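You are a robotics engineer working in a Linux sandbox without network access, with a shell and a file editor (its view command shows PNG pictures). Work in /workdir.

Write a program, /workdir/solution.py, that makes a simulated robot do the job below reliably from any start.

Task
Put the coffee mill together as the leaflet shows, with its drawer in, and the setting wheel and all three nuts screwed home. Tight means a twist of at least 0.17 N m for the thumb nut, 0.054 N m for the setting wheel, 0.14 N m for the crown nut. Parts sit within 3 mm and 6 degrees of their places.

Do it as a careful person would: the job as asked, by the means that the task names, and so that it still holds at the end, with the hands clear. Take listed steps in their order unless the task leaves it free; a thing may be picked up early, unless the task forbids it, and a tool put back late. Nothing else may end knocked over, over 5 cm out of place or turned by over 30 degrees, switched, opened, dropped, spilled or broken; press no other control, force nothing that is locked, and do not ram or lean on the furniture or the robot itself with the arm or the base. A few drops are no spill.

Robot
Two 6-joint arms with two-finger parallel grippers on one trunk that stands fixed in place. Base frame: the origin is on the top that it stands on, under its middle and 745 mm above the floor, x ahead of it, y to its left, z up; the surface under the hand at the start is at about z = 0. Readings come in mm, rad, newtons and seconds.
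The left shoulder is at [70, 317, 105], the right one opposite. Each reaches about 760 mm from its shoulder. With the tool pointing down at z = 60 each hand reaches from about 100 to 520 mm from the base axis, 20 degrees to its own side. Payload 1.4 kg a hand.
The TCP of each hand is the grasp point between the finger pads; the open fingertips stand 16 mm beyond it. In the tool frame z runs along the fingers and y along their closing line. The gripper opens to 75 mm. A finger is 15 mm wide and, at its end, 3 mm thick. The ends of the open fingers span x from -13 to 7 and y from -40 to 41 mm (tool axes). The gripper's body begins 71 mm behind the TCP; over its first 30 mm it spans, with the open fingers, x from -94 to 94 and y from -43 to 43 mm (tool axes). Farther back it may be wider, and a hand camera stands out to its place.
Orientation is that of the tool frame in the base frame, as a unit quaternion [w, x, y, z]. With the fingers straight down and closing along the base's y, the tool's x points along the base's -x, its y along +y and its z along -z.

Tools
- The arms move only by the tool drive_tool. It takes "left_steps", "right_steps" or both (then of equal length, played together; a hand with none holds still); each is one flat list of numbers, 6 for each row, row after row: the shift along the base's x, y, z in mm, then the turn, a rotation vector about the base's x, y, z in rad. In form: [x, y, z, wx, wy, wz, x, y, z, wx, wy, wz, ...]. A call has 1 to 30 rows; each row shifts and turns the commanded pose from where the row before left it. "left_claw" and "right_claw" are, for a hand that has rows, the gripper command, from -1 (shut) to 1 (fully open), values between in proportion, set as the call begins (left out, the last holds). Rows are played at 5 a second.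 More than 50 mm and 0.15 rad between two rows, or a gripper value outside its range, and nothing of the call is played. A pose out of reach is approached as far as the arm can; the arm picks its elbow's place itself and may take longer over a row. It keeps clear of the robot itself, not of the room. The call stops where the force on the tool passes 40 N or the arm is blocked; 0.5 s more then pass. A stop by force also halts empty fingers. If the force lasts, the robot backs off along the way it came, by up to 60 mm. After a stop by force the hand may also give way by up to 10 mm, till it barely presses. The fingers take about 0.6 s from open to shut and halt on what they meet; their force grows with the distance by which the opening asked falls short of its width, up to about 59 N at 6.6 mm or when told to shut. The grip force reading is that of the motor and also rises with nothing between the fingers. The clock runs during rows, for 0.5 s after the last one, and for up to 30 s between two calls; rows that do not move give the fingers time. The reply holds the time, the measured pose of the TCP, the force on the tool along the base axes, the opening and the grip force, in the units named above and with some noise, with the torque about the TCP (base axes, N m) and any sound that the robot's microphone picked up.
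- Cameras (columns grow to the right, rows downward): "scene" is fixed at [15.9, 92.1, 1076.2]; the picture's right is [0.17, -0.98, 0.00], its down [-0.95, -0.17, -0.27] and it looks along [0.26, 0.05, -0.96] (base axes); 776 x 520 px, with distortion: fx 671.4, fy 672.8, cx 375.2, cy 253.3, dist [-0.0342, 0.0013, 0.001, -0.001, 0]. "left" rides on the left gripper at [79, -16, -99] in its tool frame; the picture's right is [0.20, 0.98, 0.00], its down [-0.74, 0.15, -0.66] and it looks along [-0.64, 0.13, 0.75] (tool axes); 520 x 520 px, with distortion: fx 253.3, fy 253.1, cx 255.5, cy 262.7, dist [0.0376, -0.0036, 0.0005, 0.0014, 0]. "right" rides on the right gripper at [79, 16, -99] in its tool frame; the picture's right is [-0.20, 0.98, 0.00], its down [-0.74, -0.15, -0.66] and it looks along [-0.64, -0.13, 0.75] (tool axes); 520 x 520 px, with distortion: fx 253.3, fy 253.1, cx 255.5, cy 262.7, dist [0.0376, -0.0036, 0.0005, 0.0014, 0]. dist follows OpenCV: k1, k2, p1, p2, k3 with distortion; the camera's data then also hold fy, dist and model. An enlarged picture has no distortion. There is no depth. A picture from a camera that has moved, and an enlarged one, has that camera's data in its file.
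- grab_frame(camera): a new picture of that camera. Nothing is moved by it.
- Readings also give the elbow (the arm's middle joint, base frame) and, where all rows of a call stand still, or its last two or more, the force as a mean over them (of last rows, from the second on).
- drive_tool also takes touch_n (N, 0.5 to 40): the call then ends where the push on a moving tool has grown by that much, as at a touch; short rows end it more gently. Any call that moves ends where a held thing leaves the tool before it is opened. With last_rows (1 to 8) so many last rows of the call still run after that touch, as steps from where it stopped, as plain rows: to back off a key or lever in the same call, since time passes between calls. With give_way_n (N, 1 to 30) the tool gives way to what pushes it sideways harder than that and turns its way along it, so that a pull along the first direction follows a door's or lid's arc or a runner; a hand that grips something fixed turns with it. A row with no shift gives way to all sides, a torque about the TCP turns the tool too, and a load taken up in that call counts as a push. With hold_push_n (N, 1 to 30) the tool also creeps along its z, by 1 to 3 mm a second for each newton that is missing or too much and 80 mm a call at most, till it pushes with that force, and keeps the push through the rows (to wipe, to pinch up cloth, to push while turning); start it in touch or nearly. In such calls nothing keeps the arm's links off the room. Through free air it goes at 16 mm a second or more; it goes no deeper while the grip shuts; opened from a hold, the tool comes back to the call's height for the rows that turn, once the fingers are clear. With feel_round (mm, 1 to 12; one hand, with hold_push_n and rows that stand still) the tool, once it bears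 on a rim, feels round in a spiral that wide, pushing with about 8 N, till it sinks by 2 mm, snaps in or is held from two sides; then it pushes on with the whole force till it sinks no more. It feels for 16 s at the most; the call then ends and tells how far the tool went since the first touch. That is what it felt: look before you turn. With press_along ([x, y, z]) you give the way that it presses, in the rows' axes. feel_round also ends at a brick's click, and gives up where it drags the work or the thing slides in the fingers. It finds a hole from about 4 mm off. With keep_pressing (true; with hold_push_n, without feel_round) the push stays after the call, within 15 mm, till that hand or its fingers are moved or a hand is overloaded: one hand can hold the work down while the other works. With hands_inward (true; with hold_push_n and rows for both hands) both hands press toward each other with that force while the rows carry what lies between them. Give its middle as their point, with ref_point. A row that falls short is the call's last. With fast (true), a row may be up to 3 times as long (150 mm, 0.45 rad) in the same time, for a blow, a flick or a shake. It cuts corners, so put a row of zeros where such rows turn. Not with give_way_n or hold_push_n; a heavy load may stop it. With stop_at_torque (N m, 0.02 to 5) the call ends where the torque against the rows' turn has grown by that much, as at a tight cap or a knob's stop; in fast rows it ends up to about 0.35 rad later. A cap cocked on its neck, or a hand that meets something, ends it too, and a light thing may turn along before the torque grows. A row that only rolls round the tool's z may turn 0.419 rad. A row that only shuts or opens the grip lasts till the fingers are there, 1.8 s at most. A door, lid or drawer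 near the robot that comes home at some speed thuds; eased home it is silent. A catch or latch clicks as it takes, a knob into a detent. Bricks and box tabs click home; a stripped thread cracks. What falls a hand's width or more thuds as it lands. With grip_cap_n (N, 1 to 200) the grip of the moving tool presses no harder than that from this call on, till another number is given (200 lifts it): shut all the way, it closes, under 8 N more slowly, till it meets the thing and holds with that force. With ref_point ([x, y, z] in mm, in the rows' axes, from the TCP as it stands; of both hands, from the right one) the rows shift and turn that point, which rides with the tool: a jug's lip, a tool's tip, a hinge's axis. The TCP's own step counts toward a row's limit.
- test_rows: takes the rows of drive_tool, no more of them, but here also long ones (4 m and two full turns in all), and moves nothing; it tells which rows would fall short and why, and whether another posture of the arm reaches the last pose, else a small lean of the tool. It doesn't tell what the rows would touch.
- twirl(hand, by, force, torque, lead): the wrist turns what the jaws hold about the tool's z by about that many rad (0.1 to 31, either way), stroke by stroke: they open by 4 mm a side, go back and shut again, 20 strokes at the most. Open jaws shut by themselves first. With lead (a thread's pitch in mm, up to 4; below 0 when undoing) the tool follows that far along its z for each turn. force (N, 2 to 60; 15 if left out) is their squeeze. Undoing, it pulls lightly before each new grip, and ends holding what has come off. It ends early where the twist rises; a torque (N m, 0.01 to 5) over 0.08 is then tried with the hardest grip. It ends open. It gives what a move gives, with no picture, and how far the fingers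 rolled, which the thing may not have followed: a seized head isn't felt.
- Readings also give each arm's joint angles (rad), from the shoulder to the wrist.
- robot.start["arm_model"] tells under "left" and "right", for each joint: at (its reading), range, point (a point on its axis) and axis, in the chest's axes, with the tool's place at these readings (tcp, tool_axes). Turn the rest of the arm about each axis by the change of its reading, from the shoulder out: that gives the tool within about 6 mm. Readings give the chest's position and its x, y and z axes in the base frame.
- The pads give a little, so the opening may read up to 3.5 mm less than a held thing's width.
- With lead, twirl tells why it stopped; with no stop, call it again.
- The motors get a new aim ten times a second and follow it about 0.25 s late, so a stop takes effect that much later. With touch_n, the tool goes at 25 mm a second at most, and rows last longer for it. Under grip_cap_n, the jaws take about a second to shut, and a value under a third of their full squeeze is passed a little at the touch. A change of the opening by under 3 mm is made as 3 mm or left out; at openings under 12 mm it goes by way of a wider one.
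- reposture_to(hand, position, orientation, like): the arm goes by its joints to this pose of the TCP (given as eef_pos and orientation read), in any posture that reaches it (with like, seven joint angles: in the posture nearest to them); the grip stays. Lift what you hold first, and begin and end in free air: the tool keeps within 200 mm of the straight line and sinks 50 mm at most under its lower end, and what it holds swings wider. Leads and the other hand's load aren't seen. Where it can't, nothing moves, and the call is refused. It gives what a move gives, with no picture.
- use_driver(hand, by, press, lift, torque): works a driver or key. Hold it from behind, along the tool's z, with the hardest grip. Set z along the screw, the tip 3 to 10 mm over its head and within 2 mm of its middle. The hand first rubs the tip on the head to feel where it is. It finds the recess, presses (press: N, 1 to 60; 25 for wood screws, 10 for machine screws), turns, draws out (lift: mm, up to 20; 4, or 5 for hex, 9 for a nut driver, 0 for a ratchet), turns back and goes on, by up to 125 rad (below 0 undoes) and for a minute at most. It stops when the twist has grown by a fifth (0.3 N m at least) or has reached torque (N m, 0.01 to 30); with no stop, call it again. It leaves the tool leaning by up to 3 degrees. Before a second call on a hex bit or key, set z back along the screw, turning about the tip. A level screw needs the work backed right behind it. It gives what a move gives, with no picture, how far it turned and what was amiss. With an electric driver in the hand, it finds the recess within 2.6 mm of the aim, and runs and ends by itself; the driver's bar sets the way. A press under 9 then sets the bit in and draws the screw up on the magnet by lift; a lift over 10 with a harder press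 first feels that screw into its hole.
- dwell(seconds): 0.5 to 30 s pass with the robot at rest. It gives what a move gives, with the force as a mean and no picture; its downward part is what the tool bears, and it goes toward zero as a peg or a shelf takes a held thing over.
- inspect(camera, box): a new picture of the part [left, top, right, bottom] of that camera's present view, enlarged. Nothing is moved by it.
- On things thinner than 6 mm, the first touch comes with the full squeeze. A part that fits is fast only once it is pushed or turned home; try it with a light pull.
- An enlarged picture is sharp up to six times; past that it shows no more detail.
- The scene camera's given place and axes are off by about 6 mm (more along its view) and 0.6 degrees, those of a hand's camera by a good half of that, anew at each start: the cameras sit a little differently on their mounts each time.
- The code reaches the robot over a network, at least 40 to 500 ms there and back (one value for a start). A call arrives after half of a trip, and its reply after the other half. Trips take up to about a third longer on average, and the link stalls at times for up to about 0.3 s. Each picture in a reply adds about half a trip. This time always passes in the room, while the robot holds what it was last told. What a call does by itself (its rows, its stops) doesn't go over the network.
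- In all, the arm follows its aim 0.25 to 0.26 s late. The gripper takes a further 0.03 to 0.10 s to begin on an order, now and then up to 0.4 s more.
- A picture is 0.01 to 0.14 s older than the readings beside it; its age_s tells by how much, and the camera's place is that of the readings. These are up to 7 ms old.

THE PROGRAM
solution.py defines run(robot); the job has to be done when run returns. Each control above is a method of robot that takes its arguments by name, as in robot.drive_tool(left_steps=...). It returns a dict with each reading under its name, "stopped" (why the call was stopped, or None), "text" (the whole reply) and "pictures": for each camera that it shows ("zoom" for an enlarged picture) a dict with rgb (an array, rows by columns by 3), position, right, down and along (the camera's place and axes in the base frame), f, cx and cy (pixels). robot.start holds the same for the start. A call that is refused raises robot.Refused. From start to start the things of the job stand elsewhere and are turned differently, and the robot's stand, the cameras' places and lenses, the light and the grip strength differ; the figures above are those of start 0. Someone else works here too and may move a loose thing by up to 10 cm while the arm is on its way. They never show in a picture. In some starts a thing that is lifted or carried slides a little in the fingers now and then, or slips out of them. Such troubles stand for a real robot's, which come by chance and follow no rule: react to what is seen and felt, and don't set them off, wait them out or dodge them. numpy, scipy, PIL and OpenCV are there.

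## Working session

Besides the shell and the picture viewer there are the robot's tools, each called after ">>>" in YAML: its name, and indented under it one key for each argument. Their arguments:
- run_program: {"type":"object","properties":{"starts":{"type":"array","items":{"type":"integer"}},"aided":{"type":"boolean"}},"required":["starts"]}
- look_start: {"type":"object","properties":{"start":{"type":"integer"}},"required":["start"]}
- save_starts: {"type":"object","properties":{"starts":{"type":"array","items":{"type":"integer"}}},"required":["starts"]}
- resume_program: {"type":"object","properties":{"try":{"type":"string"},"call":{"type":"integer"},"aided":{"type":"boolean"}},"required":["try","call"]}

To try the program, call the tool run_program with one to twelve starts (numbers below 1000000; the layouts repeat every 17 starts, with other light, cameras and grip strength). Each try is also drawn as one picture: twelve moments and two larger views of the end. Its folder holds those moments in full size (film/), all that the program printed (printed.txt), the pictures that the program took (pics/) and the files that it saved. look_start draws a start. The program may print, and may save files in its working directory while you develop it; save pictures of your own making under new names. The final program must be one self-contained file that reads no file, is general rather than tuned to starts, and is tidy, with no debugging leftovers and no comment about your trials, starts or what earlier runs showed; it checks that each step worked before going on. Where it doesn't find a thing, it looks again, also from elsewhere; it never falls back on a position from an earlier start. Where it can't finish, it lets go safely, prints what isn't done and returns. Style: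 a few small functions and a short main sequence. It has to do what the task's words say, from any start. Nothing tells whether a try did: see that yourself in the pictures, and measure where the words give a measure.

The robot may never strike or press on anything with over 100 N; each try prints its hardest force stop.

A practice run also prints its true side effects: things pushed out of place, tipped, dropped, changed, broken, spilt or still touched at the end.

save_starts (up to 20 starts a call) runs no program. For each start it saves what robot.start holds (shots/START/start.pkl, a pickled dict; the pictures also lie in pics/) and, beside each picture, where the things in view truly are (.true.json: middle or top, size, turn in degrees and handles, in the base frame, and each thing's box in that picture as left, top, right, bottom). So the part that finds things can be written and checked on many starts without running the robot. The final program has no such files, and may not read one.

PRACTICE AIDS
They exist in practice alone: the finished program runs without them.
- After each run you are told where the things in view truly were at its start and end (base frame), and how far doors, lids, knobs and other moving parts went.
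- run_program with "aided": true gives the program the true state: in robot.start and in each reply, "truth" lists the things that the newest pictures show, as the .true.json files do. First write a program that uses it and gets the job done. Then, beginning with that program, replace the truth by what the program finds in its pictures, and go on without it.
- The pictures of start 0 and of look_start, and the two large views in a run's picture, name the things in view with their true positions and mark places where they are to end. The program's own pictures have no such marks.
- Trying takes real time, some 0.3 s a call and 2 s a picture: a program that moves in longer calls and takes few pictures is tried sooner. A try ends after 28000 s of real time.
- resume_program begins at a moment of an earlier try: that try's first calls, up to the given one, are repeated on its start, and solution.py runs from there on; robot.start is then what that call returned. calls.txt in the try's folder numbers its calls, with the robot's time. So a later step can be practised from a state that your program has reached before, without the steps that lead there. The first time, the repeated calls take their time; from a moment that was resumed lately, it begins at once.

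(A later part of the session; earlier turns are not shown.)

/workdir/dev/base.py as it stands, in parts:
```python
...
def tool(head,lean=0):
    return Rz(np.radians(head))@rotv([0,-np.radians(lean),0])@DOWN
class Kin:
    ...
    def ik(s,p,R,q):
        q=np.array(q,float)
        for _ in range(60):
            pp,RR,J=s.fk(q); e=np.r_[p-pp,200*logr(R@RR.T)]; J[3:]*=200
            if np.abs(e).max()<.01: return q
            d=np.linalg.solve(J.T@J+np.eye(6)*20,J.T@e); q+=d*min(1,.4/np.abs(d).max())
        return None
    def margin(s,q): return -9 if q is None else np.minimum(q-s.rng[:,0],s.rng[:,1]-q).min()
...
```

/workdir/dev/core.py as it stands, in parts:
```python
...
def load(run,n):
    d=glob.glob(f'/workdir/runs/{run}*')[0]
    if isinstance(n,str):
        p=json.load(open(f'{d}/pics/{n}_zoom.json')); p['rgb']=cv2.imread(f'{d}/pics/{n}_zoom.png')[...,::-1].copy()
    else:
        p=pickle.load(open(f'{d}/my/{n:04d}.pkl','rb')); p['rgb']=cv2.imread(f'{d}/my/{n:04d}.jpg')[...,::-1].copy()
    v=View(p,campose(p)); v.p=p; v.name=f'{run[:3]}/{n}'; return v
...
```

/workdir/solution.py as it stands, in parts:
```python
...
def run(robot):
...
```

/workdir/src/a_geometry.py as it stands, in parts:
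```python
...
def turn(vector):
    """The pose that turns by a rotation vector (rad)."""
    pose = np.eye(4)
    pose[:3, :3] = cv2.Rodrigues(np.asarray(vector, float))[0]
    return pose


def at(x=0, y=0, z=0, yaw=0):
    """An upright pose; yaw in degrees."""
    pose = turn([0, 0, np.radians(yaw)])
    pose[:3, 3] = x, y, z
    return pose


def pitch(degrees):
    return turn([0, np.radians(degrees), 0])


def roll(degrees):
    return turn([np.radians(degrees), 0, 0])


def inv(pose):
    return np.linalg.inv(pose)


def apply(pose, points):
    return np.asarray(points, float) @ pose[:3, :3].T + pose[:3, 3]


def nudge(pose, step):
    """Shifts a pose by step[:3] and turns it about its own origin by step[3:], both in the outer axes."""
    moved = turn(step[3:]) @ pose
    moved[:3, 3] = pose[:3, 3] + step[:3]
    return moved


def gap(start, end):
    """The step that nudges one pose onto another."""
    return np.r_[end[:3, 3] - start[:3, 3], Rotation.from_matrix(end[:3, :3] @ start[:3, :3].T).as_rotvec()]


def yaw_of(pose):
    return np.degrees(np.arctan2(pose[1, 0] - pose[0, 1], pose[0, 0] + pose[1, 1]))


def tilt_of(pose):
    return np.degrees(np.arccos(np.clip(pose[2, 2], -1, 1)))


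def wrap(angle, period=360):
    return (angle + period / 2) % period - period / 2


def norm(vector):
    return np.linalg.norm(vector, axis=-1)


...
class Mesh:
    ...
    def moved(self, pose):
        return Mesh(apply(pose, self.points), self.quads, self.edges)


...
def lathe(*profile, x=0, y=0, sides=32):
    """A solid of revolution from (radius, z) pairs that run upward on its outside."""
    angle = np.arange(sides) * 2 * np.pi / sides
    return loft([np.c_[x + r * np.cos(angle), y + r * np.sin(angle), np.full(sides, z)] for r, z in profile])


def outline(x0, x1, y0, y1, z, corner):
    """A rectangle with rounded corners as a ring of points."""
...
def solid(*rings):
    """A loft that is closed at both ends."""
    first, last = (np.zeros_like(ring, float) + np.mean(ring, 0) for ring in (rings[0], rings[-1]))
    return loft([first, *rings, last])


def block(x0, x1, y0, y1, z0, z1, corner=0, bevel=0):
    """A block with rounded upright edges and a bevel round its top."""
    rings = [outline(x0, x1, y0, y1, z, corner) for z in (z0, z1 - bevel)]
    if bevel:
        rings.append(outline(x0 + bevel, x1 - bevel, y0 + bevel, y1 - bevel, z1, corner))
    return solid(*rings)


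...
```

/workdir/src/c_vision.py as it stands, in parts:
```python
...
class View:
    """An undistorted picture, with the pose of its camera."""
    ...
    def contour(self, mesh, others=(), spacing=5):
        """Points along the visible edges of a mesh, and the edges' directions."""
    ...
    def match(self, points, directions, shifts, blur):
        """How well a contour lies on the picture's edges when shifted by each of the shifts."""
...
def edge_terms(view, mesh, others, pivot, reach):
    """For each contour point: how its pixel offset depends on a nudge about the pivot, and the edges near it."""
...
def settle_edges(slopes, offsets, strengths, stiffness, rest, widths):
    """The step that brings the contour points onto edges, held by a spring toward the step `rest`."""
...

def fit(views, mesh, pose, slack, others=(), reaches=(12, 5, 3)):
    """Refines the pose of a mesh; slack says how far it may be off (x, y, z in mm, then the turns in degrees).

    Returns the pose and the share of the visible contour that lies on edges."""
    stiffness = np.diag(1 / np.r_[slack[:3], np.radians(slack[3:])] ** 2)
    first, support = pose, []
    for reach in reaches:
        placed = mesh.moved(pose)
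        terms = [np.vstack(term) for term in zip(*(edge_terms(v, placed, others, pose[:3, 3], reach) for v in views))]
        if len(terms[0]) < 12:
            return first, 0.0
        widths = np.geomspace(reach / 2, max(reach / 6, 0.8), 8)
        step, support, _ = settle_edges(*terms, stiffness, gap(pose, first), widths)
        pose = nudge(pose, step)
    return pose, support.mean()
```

```bash
cd /workdir; cat runs/008_start10/out.txt
```

```text
from+ [ 0.33  1.27 -1.35  0.08  0.05  0.48] [ 2.8 -5.3  0.9] [0.2, -2.0, 0.4] [0.01, -0.01, 0.01]
from- [-0.2   0.44 -0.38 -0.48 -0.99 -0.5 ] [ 1.4 -3.9 -0.1] [-1.6, 2.4, -1.0] [-0.03, 0.01, -0.06]
from+ [ 0.16  1.44 -1.53  0.36 -0.21  0.32] [ 2.6 -5.   1.1] [0.2, -1.5, 0.8] [0.04, -0.03, 0.03]
from- [-0.07  0.47 -0.48 -0.43 -0.69 -0.02] [ 1.5 -4.1  0.2] [-0.6, 1.6, -1.5] [-0.04, -0.01, -0.01]
from+ [ 0.26  1.35 -1.39  0.25 -0.07  0.16] [ 2.6 -4.8  0.8] [1.4, -2.1, 0.7] [0.04, 0.04, 0.06]
from- [-0.23  0.43 -0.44 -0.37 -0.88 -0.42] [ 1.5 -3.5  0.2] [-0.2, 2.2, -1.2] [-0.04, 0.0, -0.02]
kick 4 [ 0.49  1.53 -1.51  0.14  0.11  0.38] [ 2.9 -6.   0.6] [1.1, -1.7, 1.2] [0.0, -0.03, 0.02]
kick 4 [ 0.4   1.21 -1.25  0.04  0.05  0.29] [ 2.5 -5.2  0.7] [1.2, -1.2, -0.7] [-0.01, 0.01, 0.01]
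kick 4 [ 0.14  1.51 -1.55  0.46 -0.16  0.3 ] [ 2.6 -4.6  0.9] [1.2, -1.3, 1.6] [0.0, 0.01, 0.02]
short kick 4 [ 0.2   1.6  -1.62  0.28 -0.23  0.11] [ 3.1 -5.6  0.8] [2.5, -3.3, 2.0] [0.04, 0.01, 0.06]
short kick 4 [ 0.33  1.25 -1.24 -0.05 -0.07  0.23] [ 2.8 -5.5  0.5] [0.3, -1.4, 1.4] [0.02, 0.02, 0.05]
kick 3 [ 0.25  1.67 -1.64  0.35 -0.26  0.27] [ 2.7 -5.8  0.7] [1.4, -2.6, 1.2] [0.03, -0.02, 0.01]
kick 3 [ 0.26  1.46 -1.47  0.12 -0.26  0.39] [ 2.7 -6.   0.7] [0.5, -1.7, 1.0] [0.03, 0.0, 0.02]
kick 3 [ 0.14  1.47 -1.38  0.18 -0.22  0.31] [ 2.8 -5.1  0.3] [1.0, -1.3, 1.8] [0.01, 0.0, 0.04]
short kick 3 [ 0.47  1.32 -1.26 -0.11 -0.03  0.58] [ 2.5 -6.3  0.3] [2.1, -2.1, 0.6] [0.04, -0.01, 0.02]
short kick 3 [ 0.28  1.2  -1.33  0.19 -0.36  0.45] [ 1.7 -5.5  1.1] [0.9, -1.6, 1.3] [0.04, -0.01, 0.02]
kick 2 [ 0.31  1.46 -1.49  0.19 -0.16  0.22] [ 2.7 -5.7  0.8] [-0.3, -1.0, -0.4] [0.04, 0.0, 0.02]
kick 2 [ 0.3   1.41 -1.37  0.18 -0.32  0.21] [ 2.1 -5.6  0.5] [0.6, -1.7, 0.7] [0.04, -0.03, 0.05]
kick 2 [ 0.3   1.65 -1.63  0.25 -0.21  0.31] [ 2.9 -6.1  0.7] [0.3, -1.3, 0.7] [-0.01, -0.03, 0.03]
short kick 2 [ 0.32  1.22 -1.28 -0.03 -0.17  0.23] [ 2.6 -5.7  0.8] [0.5, -2.0, 1.5] [0.01, 0.01, 0.01]
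short kick 2 [ 0.28  1.31 -1.35  0.35 -0.11  0.18] [ 2.  -4.5  0.8] [-0.3, -0.9, -0.5] [0.01, -0.01, 0.0]
kick 1.5 [ 0.31  1.21 -1.22  0.12 -0.01  0.2 ] [ 2.4 -4.7  0.6] [0.9, -0.9, 1.8] [0.02, 0.02, 0.04]
kick 1.5 [ 0.03  1.26 -1.28  0.24 -0.34  0.21] [ 2.4 -4.4  0.7] [-0.1, -2.1, 0.4] [0.03, 0.04, 0.05]
kick 1.5 [ 0.1   1.25 -1.32  0.29 -0.34  0.12] [ 2.2 -4.5  0.9] [1.0, -1.0, -0.1] [0.04, 0.0, 0.0]
short kick 1.5 [ 0.31  1.17 -1.24  0.29 -0.32  0.22] [ 1.3 -4.8  0.9] [1.5, -1.5, 2.5] [0.03, 0.08, 0.02]
short kick 1.5 [ 0.1   1.12 -1.15  0.3  -0.23  0.11] [ 1.9 -3.7  0.7] [0.4, -0.6, 0.1] [0.07, -0.02, 0.01]
shift [0.35 0.82 0.33] [-0.06  1.21 -1.21  0.22 -0.36 -0.03] [ 2.6 -3.9  0.6] [0.6, -1.7, 0.5] [0.04, 0.02, 0.0]
shift [-0.96  1.73  0.78] [-0.05  1.24 -1.42  0.45 -0.24  0.22] [ 2.6 -3.7  1.4] [1.1, -2.3, 2.9] [0.06, 0.03, 0.03]
shift [-1.49  2.31  1.14] [ 0.17  0.91 -1.03  0.34 -0.06  0.32] [ 1.4 -3.1  1. ] [1.4, -1.0, 1.0] [0.05, 0.01, 0.01]
shift [-1.2   2.34  1.69] [-0.04  0.84 -1.21  0.38 -0.27 -0.12] [ 2.1 -3.   2. ] [0.4, -1.5, 1.3] [0.04, 0.03, 0.01]
shift [-1.94  2.17  1.21] [ 0.2   0.84 -1.15  0.62 -0.11  0.36] [ 0.6 -2.7  1.8] [0.6, -2.0, 2.4] [0.05, 0.01, 0.0]
shift [-1.34  2.21  0.91] [ 0.16  0.78 -1.07  0.41 -0.27  0.29] [ 0.8 -3.3  1.7] [-0.8, -2.4, 1.2] [0.0, -0.06, 0.01]
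shift [-2.12  1.96  0.92] [ 0.39  0.76 -1.02  0.42 -0.14  0.54] [ 0.1 -3.6  1.5] [0.8, -1.9, 0.8] [0.06, -0.03, 0.05]
shift [-2.4   3.25  1.93] [ 0.28  0.62 -1.07  0.66 -0.06  0.28] [ 0.1 -2.3  2.3] [0.3, -0.7, 1.2] [0.03, 0.0, 0.03]
big [ 0.19  0.66 -1.1   0.71 -0.22  0.24] [ 0.  -2.3  2.3] [1.0, -1.4, 1.3] [0.04, -0.04, 0.03]
big [ 0.12  0.64 -1.06  0.54 -0.29  0.14] [ 0.5 -2.6  2.2] [0.4, -2.1, 0.3] [-0.01, 0.02, 0.02]
dwell [ 0.12  0.6  -1.01  0.52 -0.29  0.14] [ 0.4 -2.5  2.1] [1.7, -0.7, 0.9] [0.03, 0.0, 0.03]
kick [ 0.38  0.78 -1.15  0.84 -0.03  0.53] [-0.5 -2.4  2.1] [0.2, -1.1, 1.1] [0.0, -0.05, 0.02]
claw [-0.2   0.63 -1.07  0.79  1.31 -0.39] [4.4 2.5 2.3] [1.3, 0.2, 1.7] [0.05, 0.0, -0.03]
kick [-0.13  0.6  -1.2   1.82  1.31 -0.26] [1.4 5.1 3.2] [1.7, -0.7, 1.9] [0.07, 0.01, 0.05]
touch [-0.14  0.56 -0.31  0.67  1.2  -0.21] [ 2.2  3.8 -0.6] [0.3, 0.8, 0.0] [0.0, -0.05, 0.05]
kick [ 0.03  0.33 -0.98  2.24  0.18  0.21] [-3.6  4.2  3.4] [0.0, -0.2, 2.1] [0.08, -0.05, 0.01]
downstopped in row 1 (left hand): the force on the tool changed by as much as was asked; the commanded pose now lies on the row's line, as far along as the tool got [ 0.13 -0.52 -0.38  2.54  0.29  0.3 ] [-6.6  7.2  4.1] [-1.3, 1.0, 0.0] [0.05, 0.02, 0.02]
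downstopped in row 2 (left hand): the force on the tool changed by as much as was asked; the commanded pose now lies on the row's line, as far along as the tool got [ 0.2  -0.61  0.02  1.97  0.28  0.23] [-6.2  6.4  2.6] [-1.6, 1.8, -1.8] [0.0, 0.0, 0.03]
downstopped in row 2 (left hand): the force on the tool changed by as much as was asked; the commanded pose now lies on the row's line, as far along as the tool got [ 0.14 -0.55  0.04  1.63  0.27  0.27] [-5.1  5.5  2.2] [-0.5, 0.5, -0.6] [0.0, 0.02, -0.02]
downstopped in row 1 (left hand): the force on the tool changed by as much as was asked; the commanded pose now lies on the row's line, as far along as the tool got [ 0.16 -0.58  0.14  1.87  0.39  0.29] [-5.9  6.7  2. ] [-0.9, 1.2, -0.7] [0.0, 0.03, 0.0]
downstopped in row 2 (left hand): the force on the tool changed by as much as was asked; the commanded pose now lies on the row's line, as far along as the tool got [ 0.29 -0.59  0.42  1.6   0.4   0.31] [-6.2  6.3  0.8] [-0.3, 0.7, -1.3] [0.03, -0.03, -0.03]
time: 78.6
left_eef_pos: [211.6, 136.9, 149.1]
left_orientation: [0.051, 0.381, 0.923, -0.019]
left_force: [-0.3, 0.7, -1.3]
left_wrist_torque: [0.03, -0.03, -0.03]
left_grip_width: 26.4
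left_grip_force: 0.1
left_joint angles: [0.82, -0.115, 0.0, 1.824, 1.325, 1.578, 0.037]
left_elbow: [52.9, 308.1, 367.0]
right_eef_pos: [397.3, -295.5, 120.7]
right_orientation: [-0.015, 0.002, 1.0, 0.003]
right_force: [0.5, 1.0, 0.2]
right_wrist_torque: [0.0, 0.0, -0.02]
right_grip_width: 75.0
right_grip_force: 0.1
right_joint angles: [0.009, 0.459, 0.0, 1.281, 1.431, 1.566, 0.012]
right_elbow: [197.1, -299.1, 342.0]
left joints allow a turn about the tool's z of: [2.269, -2.094]
chest position: [0.0, 0.0, 105.1]
chest axes: [[1.0, 0.0, 0.0], [0.0, 1.0, 0.0], [0.0, 0.0, 1.0]]
stopped in row 2 (left hand): the force on the tool changed by as much as was asked; the commanded pose now lies on the row's line, as far along as the tool got
downstopped in row 1 (left hand): the force on the tool changed by as much as was asked; the commanded pose now lies on the row's line, as far along as the tool got [ 0.22 -0.49  0.35  1.56  0.4   0.35] [-5.7  6.1  0.7] [0.1, 0.5, 0.1] [0.04, -0.02, -0.01]
time: 79.7
left_eef_pos: [212.1, 136.7, 149.0]
left_orientation: [0.051, 0.38, 0.923, -0.019]
left_force: [0.1, 0.5, 0.1]
left_wrist_torque: [0.04, -0.02, -0.01]
left_grip_width: 26.4
left_grip_force: 0.1
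left_joint angles: [0.819, -0.115, 0.0, 1.826, 1.321, 1.578, 0.037]
left_elbow: [52.9, 308.1, 367.0]
right_eef_pos: [397.3, -295.5, 120.7]
right_orientation: [-0.015, 0.002, 1.0, 0.003]
right_force: [0.3, 0.7, 0.2]
right_wrist_torque: [0.03, -0.02, -0.03]
right_grip_width: 75.0
right_grip_force: 0.1
right_joint angles: [0.009, 0.459, 0.0, 1.281, 1.431, 1.566, 0.012]
right_elbow: [197.1, -299.1, 342.0]
left joints allow a turn about the tool's z of: [2.269, -2.094]
chest position: [0.0, 0.0, 105.1]
chest axes: [[1.0, 0.0, 0.0], [0.0, 1.0, 0.0], [0.0, 0.0, 1.0]]
stopped in row 1 (left hand): the force on the tool changed by as much as was asked; the commanded pose now lies on the row's line, as far along as the tool got
downstopped in row 1 (left hand): the force on the tool changed by as much as was asked; the commanded pose now lies on the row's line, as far along as the tool got [ 0.28 -0.56  0.42  1.57  0.4   0.31] [-6.1  6.2  0.7] [0.0, 1.1, -0.1] [0.06, -0.03, -0.03]
time: 80.8
left_eef_pos: [211.7, 136.8, 149.0]
left_orientation: [0.051, 0.381, 0.923, -0.019]
left_force: [0.0, 1.1, -0.1]
left_wrist_torque: [0.06, -0.03, -0.03]
left_grip_width: 26.4
left_grip_force: 0.0
left_joint angles: [0.82, -0.115, 0.0, 1.826, 1.323, 1.578, 0.037]
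left_elbow: [52.9, 308.1, 367.0]
right_eef_pos: [397.3, -295.5, 120.7]
right_orientation: [-0.015, 0.002, 1.0, 0.003]
right_force: [-1.2, 0.2, -0.1]
right_wrist_torque: [-0.01, -0.01, 0.01]
right_grip_width: 75.0
right_grip_force: 0.1
right_joint angles: [0.009, 0.459, 0.0, 1.281, 1.431, 1.566, 0.012]
right_elbow: [197.1, -299.1, 342.0]
left joints allow a turn about the tool's z of: [2.269, -2.094]
chest position: [0.0, 0.0, 105.1]
chest axes: [[1.0, 0.0, 0.0], [0.0, 1.0, 0.0], [0.0, 0.0, 1.0]]
stopped in row 1 (left hand): the force on the tool changed by as much as was asked; the commanded pose now lies on the row's line, as far along as the tool got
downstopped in row 1 (left hand): the force on the tool changed by as much as was asked; the commanded pose now lies on the row's line, as far along as the tool got [ 0.3  -0.61  0.51  1.53  0.4   0.33] [-6.3  6.3  0.5] [0.3, 0.9, -1.4] [0.01, 0.01, -0.04]
time: 81.9
left_eef_pos: [211.5, 136.9, 148.8]
left_orientation: [0.051, 0.381, 0.923, -0.019]
left_force: [0.3, 0.9, -1.4]
left_wrist_torque: [0.01, 0.01, -0.04]
left_grip_width: 26.4
left_grip_force: 0.0
left_joint angles: [0.82, -0.117, 0.0, 1.827, 1.323, 1.578, 0.037]
left_elbow: [52.9, 308.1, 367.0]
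right_eef_pos: [397.3, -295.4, 120.7]
right_orientation: [-0.015, 0.002, 1.0, 0.003]
right_force: [0.0, 0.5, -0.6]
right_wrist_torque: [0.02, -0.04, -0.04]
right_grip_width: 75.0
right_grip_force: 0.0
right_joint angles: [0.009, 0.459, 0.0, 1.281, 1.431, 1.566, 0.012]
right_elbow: [197.1, -299.1, 342.0]
left joints allow a turn about the tool's z of: [2.269, -2.094]
chest position: [0.0, 0.0, 105.1]
chest axes: [[1.0, 0.0, 0.0], [0.0, 1.0, 0.0], [0.0, 0.0, 1.0]]
stopped in row 1 (left hand): the force on the tool changed by as much as was asked; the commanded pose now lies on the row's line, as far along as the tool got
downstopped in row 1 (left hand): the force on the tool changed by as much as was asked; the commanded pose now lies on the row's line, as far along as the tool got [ 0.22 -0.65  0.61  1.47  0.4   0.35] [-6.2  6.6  0.2] [-0.8, 0.4, -0.2] [0.04, -0.02, 0.0]
time: 83.0
left_eef_pos: [211.6, 137.2, 148.5]
left_orientation: [0.051, 0.38, 0.923, -0.019]
left_force: [-0.8, 0.4, -0.2]
left_wrist_torque: [0.04, -0.02, 0.0]
left_grip_width: 26.4
left_grip_force: 0.0
left_joint angles: [0.82, -0.117, 0.0, 1.829, 1.321, 1.578, 0.037]
left_elbow: [52.9, 308.1, 367.0]
right_eef_pos: [397.3, -295.5, 120.7]
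right_orientation: [-0.015, 0.002, 1.0, 0.003]
right_force: [0.0, 0.1, 0.5]
right_wrist_torque: [0.0, 0.01, 0.02]
right_grip_width: 75.0
right_grip_force: 0.2
right_joint angles: [0.009, 0.459, 0.0, 1.281, 1.431, 1.566, 0.012]
right_elbow: [197.1, -299.1, 342.0]
left joints allow a turn about the tool's z of: [2.269, -2.094]
chest position: [0.0, 0.0, 105.1]
chest axes: [[1.0, 0.0, 0.0], [0.0, 1.0, 0.0], [0.0, 0.0, 1.0]]
stopped in row 1 (left hand): the force on the tool changed by as much as was asked; the commanded pose now lies on the row's line, as far along as the tool got
zero [ 0.19 -0.62  0.58  1.46  0.39  0.32] [-6.   6.6  0.2] [-1.4, 1.5, -0.9] [0.04, 0.01, 0.0]
press [ 0.21 -0.62  0.62  1.28  0.33  0.24] [-5.7  6.   0. ] [-0.3, 0.1, 0.8] [-0.04, -0.01, -0.01]
press [ 0.11 -0.65  0.66  1.25  0.33  0.25] [-5.5  6.3 -0.1] [0.1, -0.3, 2.3] [0.0, -0.02, 0.03]
press [ 0.13 -0.7   0.78  1.19  0.33  0.27] [-5.7  6.4 -0.4] [1.1, -0.7, 4.3] [0.02, 0.0, 0.01]
press [ 0.18 -0.83  1.2   0.96  0.44  0.3 ] [-6.1  7.  -1.7] [-0.1, -0.9, 5.0] [0.06, -0.03, 0.02]
ease [ 0.23 -0.85  1.21  0.96  0.44  0.35] [-6.3  6.9 -1.7] [0.3, 0.4, 4.5] [0.04, 0.01, 0.03]
ease [ 0.24 -0.86  1.2   0.98  0.45  0.37] [-6.4  6.9 -1.6] [-0.5, 0.7, 3.6] [-0.01, 0.0, -0.02]
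ease [ 0.22 -0.72  1.06  1.13  0.5   0.34] [-6.2  7.1 -1.5] [-0.7, 2.1, -1.8] [-0.03, -0.02, 0.02]
ease [ 0.22 -0.47  0.59  1.35  0.5   0.35] [-5.5  6.3 -0.4] [-0.4, 1.0, -0.5] [0.03, -0.03, -0.02]
ease [ 0.23 -0.54  0.36  1.39  0.49  0.35] [-5.1  5.8  0.8] [-1.4, 1.7, -0.5] [-0.02, 0.0, -0.01]
ease [ 0.18 -0.44 -0.26  1.77  0.43  0.31] [-4.5  5.2  3.1] [-0.5, 1.2, -1.4] [-0.01, 0.0, 0.01]
ease [ 0.25 -0.45 -0.74  2.15  0.49  0.37] [-4.5  5.   5.2] [-1.0, 1.8, -1.1] [0.0, 0.0, 0.0]
ease [ 0.25 -0.47 -1.23  2.56  0.53  0.26] [-4.3  5.1  7.4] [-1.8, 1.8, -1.4] [-0.05, -0.03, -0.02]
```

```bash
cd /workdir/dev; cat > t.py <<'E'
from base import *
import pickle
s=pickle.load(open('../shots/0/start.pkl','rb')); K=Kin(s['arm_model']['left'],np.array([0,0,105.]))
for z in (145,160,172,183):
  print('z',z)
  for lean in (0,5,10,15,20,25):
    out=[]
    for r in (160,200,240,280,320,360,400,440):
        p=np.array([60+r,300,z]); ext=[]
        for sg in (1,):
            q=np.array([0,.2,1.5,1.2,1.57,0]); a=0
            while a<125:
                q=K.ik(p,tool(sg*a,lean),q)
                if K.margin(q)<.04: break
                a+=5
            ext.append(a-5)
        out.append(f'{r}:{ext[0]:4d}')
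    print('  lean',lean,'  '.join(out))
E
OPENBLAS_NUM_THREADS=1 python3 t.py
```

```text
z 145
  lean 0 160: 100  200: 120  240: 120  280: 120  320: 120  360:  -5  400:  -5  440:  -5
  lean 5 160:  95  200: 120  240: 120  280: 120  320: 120  360: 115  400:  -5  440:  -5
  lean 10 160:  90  200: 105  240: 115  280: 115  320: 110  360:  95  400:  65  440:  -5
  lean 15 160:  85  200:  95  240: 105  280: 105  320: 100  360:  90  400:  75  440:  50
  lean 20 160:  80  200:  90  240:  95  280:  95  320:  95  360:  85  400:  75  440:  60
  lean 25 160:  75  200:  85  240:  90  280:  90  320:  90  360:  85  400:  80  440:  70
z 160
  lean 0 160:  35  200: 100  240: 120  280: 120  320:  -5  360:  -5  400:  -5  440:  -5
  lean 5 160:  65  200:  90  240: 105  280: 110  320: 100  360:  25  400:  -5  440:  -5
  lean 10 160:  70  200:  85  240:  95  280:  95  320:  90  360:  75  400:  35  440:  -5
  lean 15 160:  70  200:  85  240:  90  280:  90  320:  85  360:  80  400:  60  440:  25
  lean 20 160:  70  200:  80  240:  85  280:  85  320:  85  360:  80  400:  70  440:  50
  lean 25 160:  65  200:  75  240:  85  280:  85  320:  85  360:  80  400:  70  440:  60
z 172
  lean 0 160:  -5  200:  -5  240:  -5  280:  -5  320:  -5  360:  -5  400:  -5  440:  -5
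  lean 5 160:  30  200:  65  240:  80  280:  80  320:  55  360:  -5  400:  -5  440:  -5
  lean 10 160:  55  200:  70  240:  80  280:  80  320:  75  360:  55  400:  -5  440:  -5
  lean 15 160:  60  200:  75  240:  80  280:  80  320:  75  360:  65  400:  50  440:  -5
  lean 20 160:  60  200:  70  240:  80  280:  80  320:  80  360:  70  400:  60  440:  45
  lean 25 160:  60  200:  70  240:  75  280:  80  320:  80  360:  75  400:  65  440:  55
z 183
  lean 0 160:  -5  200:  -5  240:  -5  280:  -5  320:  -5  360:  -5  400:  -5  440:  -5
  lean 5 160:  -5  200:  25  240:  45  280:  35  320:  -5  360:  -5  400:  -5  440:  -5
  lean 10 160:  35  200:  55  240:  65  280:  65  320:  55  360:  30  400:  -5  440:  -5
  lean 15 160:  45  200:  60  240:  70  280:  70  320:  65  360:  55  400:  35  440:  -5
  lean 20 160:  50  200:  65  240:  70  280:  75  320:  70  360:  65  400:  55  440:  30
  lean 25 160:  55  200:  65  240:  70  280:  75  320:  75  360:  70  400:  60  440:  50
```

```bash
cd /workdir
python3 - <<'E'
import re
s=open('src/a_geometry.py').read()
s=s.replace('''def inv(pose):''','''def frame(axes, origin):
    pose = at(*origin)
    pose[:3, :3] = Rotation.from_matrix(np.transpose(axes)).as_matrix()
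    return pose


def pointing(x, y, z, heading=0, lean=0):
    """A tool pose with the fingers down, their tips leaning out along the heading."""
    return at(x, y, z, heading) @ pitch(180 - lean)


def inv(pose):''')
s=s.replace('''def yaw_of(pose):''','''def twist_at(axes, origin, point):
    """How a nudge along and about the axes at an origin shows as a nudge at another point."""
    return np.block([[axes, np.cross(axes.T, point - origin).T], [np.zeros((3, 3)), axes]])


def yaw_of(pose):''')
open('src/a_geometry.py','w').write(s)
s=open('src/b_models.py').read()
s+='''
# Sections of a finger: z in the tool frame, its span along x, and its faces' distances from the opening.
FINGER = [(-55, -64.2, 9.3, 3.4, 22.8), (-40, -54.7, 9.2, 2.5, 16.9), (-22, -37.2, 9.1, 1.05, 9.4),
          (-8, -24.8, 8.2, 0.2, 5.2), (4, -13.7, 7.9, -0.45, 3.6), (14.5, -4.1, 7.3, -0.4, 1.7), (16, -2.4, 4.7, 0.1, 1.7)]
PALM = block(-90, 11, -60, 60, -78, -55) + lathe((0, -170), (30, -170), (30, -78), (0, -78), x=-44, sides=12)


def fingers(opening):
    first, second = (solid(*[outline(back, front, *sorted(side * (opening / 2 + np.array(faces))), z, 0)
                             for z, back, front, *faces in FINGER]) for side in (1, -1))
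    return first + second
'''
open('src/b_models.py','w').write(s)
s=open('src/c_vision.py').read()
s=s[:s.index('def fit(')]+'''class Fit:
    """A fitted pose, the share of the visible contour that lies on edges, and the inverse of the pose's covariance."""

    def __init__(self, pose, support=0.0, firmness=None):
        self.pose, self.support, self.firmness = pose, support, firmness


def fit(views, mesh, pose, slack, others=(), reaches=(12, 5, 3), axes=np.eye(3)):
    """Refines the pose of a mesh; slack says how far it may be off along and about the axes (mm, degrees)."""
    turned = np.kron(np.eye(2), axes)
    stiffness = turned @ np.diag(1 / np.r_[slack[:3], np.radians(slack[3:])] ** 2) @ turned.T
    first = pose
    for reach in reaches:
        placed = mesh.moved(pose)
        terms = [np.vstack(term) for term in zip(*(edge_terms(v, placed, others, pose[:3, 3], reach) for v in views))]
        if len(terms[0]) < 12:
            return Fit(first)
        widths = np.geomspace(reach / 2, max(reach / 6, 0.8), 8)
        step, support, firmness = settle_edges(*terms, stiffness, gap(pose, first), widths)
        pose = nudge(pose, step)
    return Fit(pose, support.mean(), firmness)


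def slide(view, mesh, pose, reach, others=(), axes=None):
    """Shifts a mesh by up to `reach`, across the view or along two axes, to where its contour fits best."""
    pixel = norm(pose[:3, 3] - view.pose[:3, 3]) / view.f
    stride = max(2, reach / pixel / 40)
    steps = np.arange(-reach, reach, stride * pixel)
    shifts = np.stack(np.meshgrid(steps, steps), -1).reshape(-1, 2) @ (view.pose if axes is None else axes)[:3, :2].T
    points, directions = view.contour(mesh.moved(pose), others, spacing=9)
    if len(points) < 8:
        return pose
    return at(*shifts[view.match(points, directions, shifts, 3 if stride < 4 else 5).argmax()]) @ pose
'''
open('src/c_vision.py','w').write(s)
E
cat > src/d_arm.py <<'E'


# ---------------------------------------------------------------- the robot

JOINTS = [0, 1, 3, 4, 5, 6]
TIP = 16
FULL_OPENING = 75
# A joint rests short of its aim by its friction. Backing each joint off by this much and coming back always leaves
# it short on the same side, so that small corrections are followed.
BACK_OFF = np.radians([1.0, 1.5, 1.5, 1.6, 1.5, 1.5])


class Trouble(Exception):
    """A step didn't work."""


class Link:
    """The robot with its latest readings."""

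    def __init__(self, robot):
        self.robot, self.readings = robot, robot.start

    def drive(self, **arguments):
        self.readings = self.robot.drive_tool(**arguments)
        return self.readings["stopped"]


class Arm:
    """An arm's kinematics and moves. Poses and joints are the true ones, as far as `offsets` corrects the readings."""

    def __init__(self, link, side):
        self.link, self.side = link, side
        model, chest = link.readings["arm_model"][side], np.array(link.readings["chest position"])
        self.rest, self.limits, points, axes = (np.array(model[key])[JOINTS] for key in ("at", "range", "point", "axis"))
        self.points, self.axes = points + chest, axes / norm(axes)[:, None]
        self.tool = frame(model["tool_axes"], model["tcp"] + chest)
        self.foot = self.points[0, :2]
        self.offsets = np.zeros(6)

    def reading(self, name):
        return np.array(self.link.readings[f"{self.side}_{name}"])

    def forward(self, joints):
        """The tool's pose and how it moves with each joint."""
        pose, axes, points = np.eye(4), [], []
        for axis, point, angle in zip(self.axes, self.points, joints - self.rest):
            axes.append(pose[:3, :3] @ axis)
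            points.append(apply(pose, point))
            step = turn(axis * angle)
            step[:3, 3] = point - step[:3, :3] @ point
            pose = pose @ step
        pose = pose @ self.tool
        return pose, np.vstack([np.cross(axes, pose[:3, 3] - points).T, np.transpose(axes)])

    def solve(self, pose, joints=None, margin=0.03):
        """The joints that give a pose and keep a margin from their limits, or None."""
        if joints is None:
            bearing = self.bearing(pose)
            spin = wrap(yaw_of(pose @ pitch(180)) - bearing)
            joints = np.array([-np.radians(bearing), 0.3, 1.5, 1.2, 1.57, -np.radians(spin)])
        weights = np.array([1, 1, 1, 200, 200, 200])
        for _ in range(30):
            reached, slopes = self.forward(joints)
            miss, slopes = gap(reached, pose) * weights, slopes * weights[:, None]
            if abs(miss).max() < 0.02:
                room = np.minimum(joints - self.offsets - self.limits[:, 0], self.limits[:, 1] - joints + self.offsets)
                return joints if room.min() > margin and joints[2] > 0.25 else None
            step = np.linalg.solve(slopes.T @ slopes + 20 * np.eye(6), slopes.T @ miss)
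            joints = joints + step * min(1, 0.5 / abs(step).max())
        return None

    def bearing(self, pose):
        return np.degrees(np.arctan2(*(pose[:2, 3] - self.foot)[::-1]))

    def distance(self, pose):
        return norm(pose[:2, 3] - self.foot)

    def joints(self):
        pose = at(*self.reading("eef_pos"))
        pose[:3, :3] = Rotation.from_quat(np.roll(self.reading("orientation"), -1)).as_matrix()
        rough = self.reading("joint angles")[JOINTS]
        reached, slopes = self.forward(rough)
        slopes, miss = np.vstack([slopes[:3] / 0.1, np.eye(6) / 0.001]), np.r_[gap(reached, pose)[:3] / 0.1, np.zeros(6)]
        return rough + np.linalg.lstsq(slopes, miss, rcond=None)[0] + self.offsets

    def pose(self):
        return self.forward(self.joints())[0]

    def opening(self):
        return float(self.reading("grip_width"))

    def follow(self, waypoints, stride=45, fast=False, opening=None, **options):
        """Goes through joint waypoints. Returns why it was stopped, or None."""
        joints = self.joints()
        poses, most = [self.forward(joints - self.offsets)[0]], 0.42 if fast else 0.14
        for waypoint in waypoints:
            for count in range(1, 200):
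                leg = [poses[-1]] + [self.forward(between - self.offsets)[0]
                                     for between in np.linspace(joints, waypoint, count + 1)[1:]]
                rows = np.array([gap(*pair) for pair in zip(leg, leg[1:])])
                if norm(rows[:, :3]).max() <= stride and norm(rows[:, 3:]).max() <= most:
                    break
            poses, joints = poses + leg[1:], waypoint
        rows = np.array([gap(*pair) for pair in zip(poses, poses[1:])])
        if opening is not None:
            options[f"{self.side}_claw"] = float(np.clip(2 * opening / FULL_OPENING - 1, -1, 1))
        if fast:
            options["fast"] = True
        for first in range(0, len(rows), 30):
            if stopped := self.link.drive(**{f"{self.side}_steps": rows[first:first + 30].ravel().tolist()}, **options):
                return stopped
        return None

    def path(self, *poses):
        """The joint waypoints of poses that follow on one another."""
        waypoints = [self.joints()]
        for pose in poses:
            waypoints.append(self.solve(pose, waypoints[-1], margin=-0.02))
            if waypoints[-1] is None:
                raise Trouble(f"the {self.side} hand doesn't reach")
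        return waypoints[1:]

    def shift(self, x=0, y=0, z=0, **options):
        """Goes straight from where the tool is."""
        count = int(norm([x, y, z]) / 20) + 1
        return self.follow(self.path(*[at(*np.array([x, y, z]) * (k + 1) / count) @ self.pose() for k in range(count)]),
                           **options)

    def backed_off(self, joints):
        """Waypoints that come onto the joints the way they would in a descent."""
        sides = np.sign(np.linalg.solve(self.forward(joints)[1], [0, 0, 1, 0, 0, 0]))
        sides[[0, 4, 5]] = 1
        back = np.clip(joints + sides * BACK_OFF, *(self.limits.T + self.offsets))
        return [back, back, joints]

    def aim(self, pose, **options):
        """A small, exact move."""
        return self.follow(self.backed_off(self.path(pose)[0]), **options)

    def raised(self, pose, height, joints):
        """The joints for a pose lifted to a height; the tool leans and draws in where it has to."""
        bearing, distance = self.bearing(pose), self.distance(pose)
        for lean in range(0, 65, 5):
            lifted = nudge(pose, np.r_[0, 0, max(height - pose[2, 3], 0), np.radians(-lean) * at(yaw=bearing)[:3, 1]])
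            lifted[:3, 3] += at(yaw=bearing)[:3, 0] * (np.clip(distance, 150, 440) - distance) * min(lean / 30, 1)
            if (found := self.solve(lifted, joints, margin=0.0)) is not None:
                return found
        raise Trouble(f"the {self.side} hand can't rise")

    def travel(self, pose, height, **options):
        """Goes to a pose by way of a height for the TCP."""
        here, there = self.joints(), self.solve(pose, margin=0.0)
        if there is None:
            raise Trouble(f"the {self.side} hand doesn't reach")
        over = [self.raised(self.pose(), height, here), self.raised(pose, height, there)]
        if self.follow(over + self.backed_off(there), **options):
            raise Trouble(f"the {self.side} hand met something on its way")

    def grip(self, opening, **options):
        self.follow([self.joints()], opening=opening, **options)
        return self.opening()

    def meshes(self):
        pose = self.pose()
        return [fingers(self.opening()).moved(pose), PALM.moved(pose)]


class Camera:
    """A camera on an arm, or a fixed one. `mount` corrects its given pose."""

    def __init__(self, link, name, arm=None):
        self.link, self.name, self.arm = link, name, arm
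        self.picture = link.readings["pictures"][name]
        self.given = inv(self.carrier()) @ self.pose_of(self.picture)
        self.mount = np.eye(4)

    @staticmethod
    def pose_of(picture):
        return frame([picture[axis] for axis in ("right", "down", "along")], picture["position"])

    def carrier(self):
        return self.arm.pose() if self.arm else np.eye(4)

    def pose(self):
        return self.carrier() @ self.given @ self.mount

    def look(self, points=None, margin=10):
        """An enlarged picture of the points and so many mm round them, or of the whole view."""
        size = np.array(self.picture["rgb"].shape[1::-1])
        middle, half = size / 2, size / 2
        if points is not None:
            local = apply(inv(self.pose()), points)
            local[:, 2] = np.maximum(local[:, 2], 20)
            pixels = self.picture["f"] * local[:, :2] / local[:, 2:] + [self.picture["cx"], self.picture["cy"]]
            low, high = np.clip([pixels.min(0), pixels.max(0)], 0, size)
            needed = (high - low) / 2 + margin * self.picture["f"] / local[:, 2].mean()
            half = half * np.clip((needed / half).max(), 1 / 6, 1)
            middle = np.clip((low + high) / 2, half, size - half)
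        picture = self.link.robot.inspect(camera=self.name, box=[*map(float, middle - half), *map(float, middle + half)])
        return View(picture["pictures"]["zoom"], self.pose())
E
cat > src/e_calibration.py <<'E'


# ---------------------------------------------------------------- calibration

class Calibration:
    """Finds the joints' offsets and the cameras' mounts from sightings of things that stand on the table."""

    def __init__(self, cameras, landmarks):
        self.cameras, self.landmarks = cameras, landmarks
        self.sightings = []

    def add(self, camera, view, landmark, found):
        """Takes in a fit; without a landmark it is one of the camera's own fingers."""
        joints = camera.arm.joints() - camera.arm.offsets if camera.arm else None
        self.sightings.append((camera, joints, view.pose, landmark, found))
        for _ in range(3):
            self.improve()

    def terms(self, camera, joints, believed, landmark, found):
        """A sighting's miss, weighted, and how it depends on the unknowns."""
        carrier, swing = camera.arm.forward(joints + camera.arm.offsets) if camera.arm else (np.eye(4), np.zeros((6, 6)))
        eye = carrier @ camera.given @ camera.mount
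        seen = eye @ inv(believed) @ found.pose
        point, first = seen[:3, 3], 12 * self.cameras.index(camera)
        slopes = np.zeros((6, 12 * len(self.cameras) + 3 * len(self.landmarks)))
        slopes[:, first + 6:first + 12] = twist_at(eye[:3, :3], eye[:3, 3], point)
        spread = np.linalg.inv(found.firmness) + np.diag(np.r_[[0.15] * 3, [0.001] * 3] ** 2)
        if landmark:
            swing = twist_at(np.eye(3), carrier[:3, 3], point) @ swing
            slopes[:, first:first + 6] = swing
            column = 12 * len(self.cameras) + 3 * self.landmarks.index(landmark)
            slopes[[0, 1, 5], column + np.arange(3)] = -1
            spread += swing @ swing.T * np.radians(0.12) ** 2
        weights = np.linalg.inv(np.linalg.cholesky(spread))
        return weights @ gap(seen, landmark.pose if landmark else carrier), weights @ slopes

    def improve(self):
        misses, slopes = map(np.array, zip(*(self.terms(*sighting) for sighting in self.sightings)))
        state, spread = [], []
        for camera in self.cameras:
            state += [*(camera.arm.offsets if camera.arm else np.zeros(6)), *gap(np.eye(4), camera.mount)]
            spread += [0.03, 0.03, 0.03, 0.03, 0.04, 0.06] + ([3, 3, 5, 0.006, 0.006, 0.006] if camera.arm
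                                                              else [6, 6, 10, 0.012, 0.012, 0.012])
        state, spread = np.r_[state, [0] * 3 * len(self.landmarks)], np.r_[spread, [30, 30, 0.2] * len(self.landmarks)]
        trust = np.ones(len(misses))
        for _ in range(5):
            weighted = (slopes * trust[:, None, None]).reshape(-1, len(state))
            step = np.linalg.solve(weighted.T @ slopes.reshape(-1, len(state)) + np.diag(spread ** -2.0),
                                   weighted.T @ misses.ravel() - state / spread ** 2)
            self.misses = norm(misses - slopes @ step)
            trust = 1 / (1 + (self.misses / 5) ** 2)
        for camera, change in zip(self.cameras, step[:12 * len(self.cameras)].reshape(-1, 12)):
            camera.mount = camera.mount @ nudge(np.eye(4), change[6:])
            if camera.arm:
                camera.arm.offsets = camera.arm.offsets + change[:6]
        for landmark, (x, y, yaw) in zip(self.landmarks, step[12 * len(self.cameras):].reshape(-1, 3)):
            landmark.pose = nudge(landmark.pose, np.array([x, y, 0, 0, 0, yaw]))
E
cat > dev/lib.py <<'E'
import glob as _g
for _f in sorted(_g.glob('/workdir/src/*.py')): exec(compile(open(_f).read(),_f,'exec'))
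import pickle,json,glob,sys,os
np.set_printoptions(precision=2,suppress=True,linewidth=200)
def load(run,n):
    d=glob.glob(f'/workdir/runs/{run}*')[0]
    p=pickle.load(open(f'{d}/my/{n:04d}.pkl','rb')); p['rgb']=cv2.imread(f'{d}/my/{n:04d}.jpg')[...,::-1].copy()
    v=View(p,Camera.pose_of(p)); v.p=p; v.name=f'{run[:3]}/{n}'; return v
def draw(v,meshes,others=(),im=None,col=(0,255,255),spacing=5):
    im=v.rgb[...,::-1].copy() if im is None else im
    for m in meshes:
        P,_=v.contour(m,[o for o in list(meshes)+list(others) if o is not m],spacing)
        for u in v.pixels(P): cv2.circle(im,tuple(int(x) for x in np.rint(u*16)),10,col,-1,cv2.LINE_AA,4)
    return im
def mont(name,g,cols=3):
    H=max(i.shape[0] for i in g); W=max(i.shape[1] for i in g)
    g=[np.pad(i,((0,H-i.shape[0]),(0,W-i.shape[1]),(0,0))) for i in g]
    while len(g)%cols: g.append(np.zeros_like(g[0]))
    cv2.imwrite(f'/workdir/v/{name}.png',np.vstack([np.hstack(g[i:i+cols]) for i in range(0,len(g),cols)]))
def show(T): return f"({T[0,3]:.1f},{T[1,3]:.1f},{T[2,3]:.1f} yaw {yaw_of(T):.1f} tilt {tilt_of(T):.1f})"
def g6(e): return np.r_[e[:3],np.degrees(e[3:])].round(2)
E
cd dev; cat > t.py <<'E'
from lib import *
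import time
class R: start=pickle.load(open('../shots/0/start.pkl','rb'))
L=Link(R); a=Arm(L,'left'); print(a.joints(),a.reading('joint angles'),a.pose())
t=time.time()
for hd in (-110,-60,0,60,110):
  for l in (0,20):
    print(hd,l,a.solve(pointing(300,300,100,hd,l)))
print(time.time()-t); q=a.solve(pointing(300,300,100,0,0)); print([g6(gap(a.forward(q)[0],a.forward(b)[0])) for b in a.backed_off(q)])
E
OPENBLAS_NUM_THREADS=1 python3 t.py
```

```text
[-1.02  0.03  1.78  1.33  1.58 -1.02] [-1.02  0.03  0.    1.78  1.33  1.58 -1.02] [[ -1.    -0.    -0.   162.24]
 [ -0.     1.     0.01 541.  ]
 [  0.     0.01  -1.   129.89]
 [  0.     0.     0.     1.  ]]
-110 0 None
-110 20 None
-60 0 [ 0.14 -0.02  1.95  1.22  1.57 -0.9 ]
-60 20 [-0.06 -0.19  2.08  1.09  1.26 -1.08]
0 0 [-0.    0.05  1.87  1.22  1.57 -0.  ]
0 20 [-0.   -0.28  2.16  0.91  1.57 -0.  ]
60 0 [-0.14 -0.02  1.95  1.22  1.57  0.9 ]
60 20 [ 0.06 -0.19  2.08  1.09  1.88  1.08]
110 0 None
110 20 None
0.01387333869934082
[array([ 0.15, -0.99, 12.44,  1.47, -1.43,  0.52]), array([ 0.15, -0.99, 12.44,  1.47, -1.43,  0.52]), array([0., 0., 0., 0., 0., 0.])]
```

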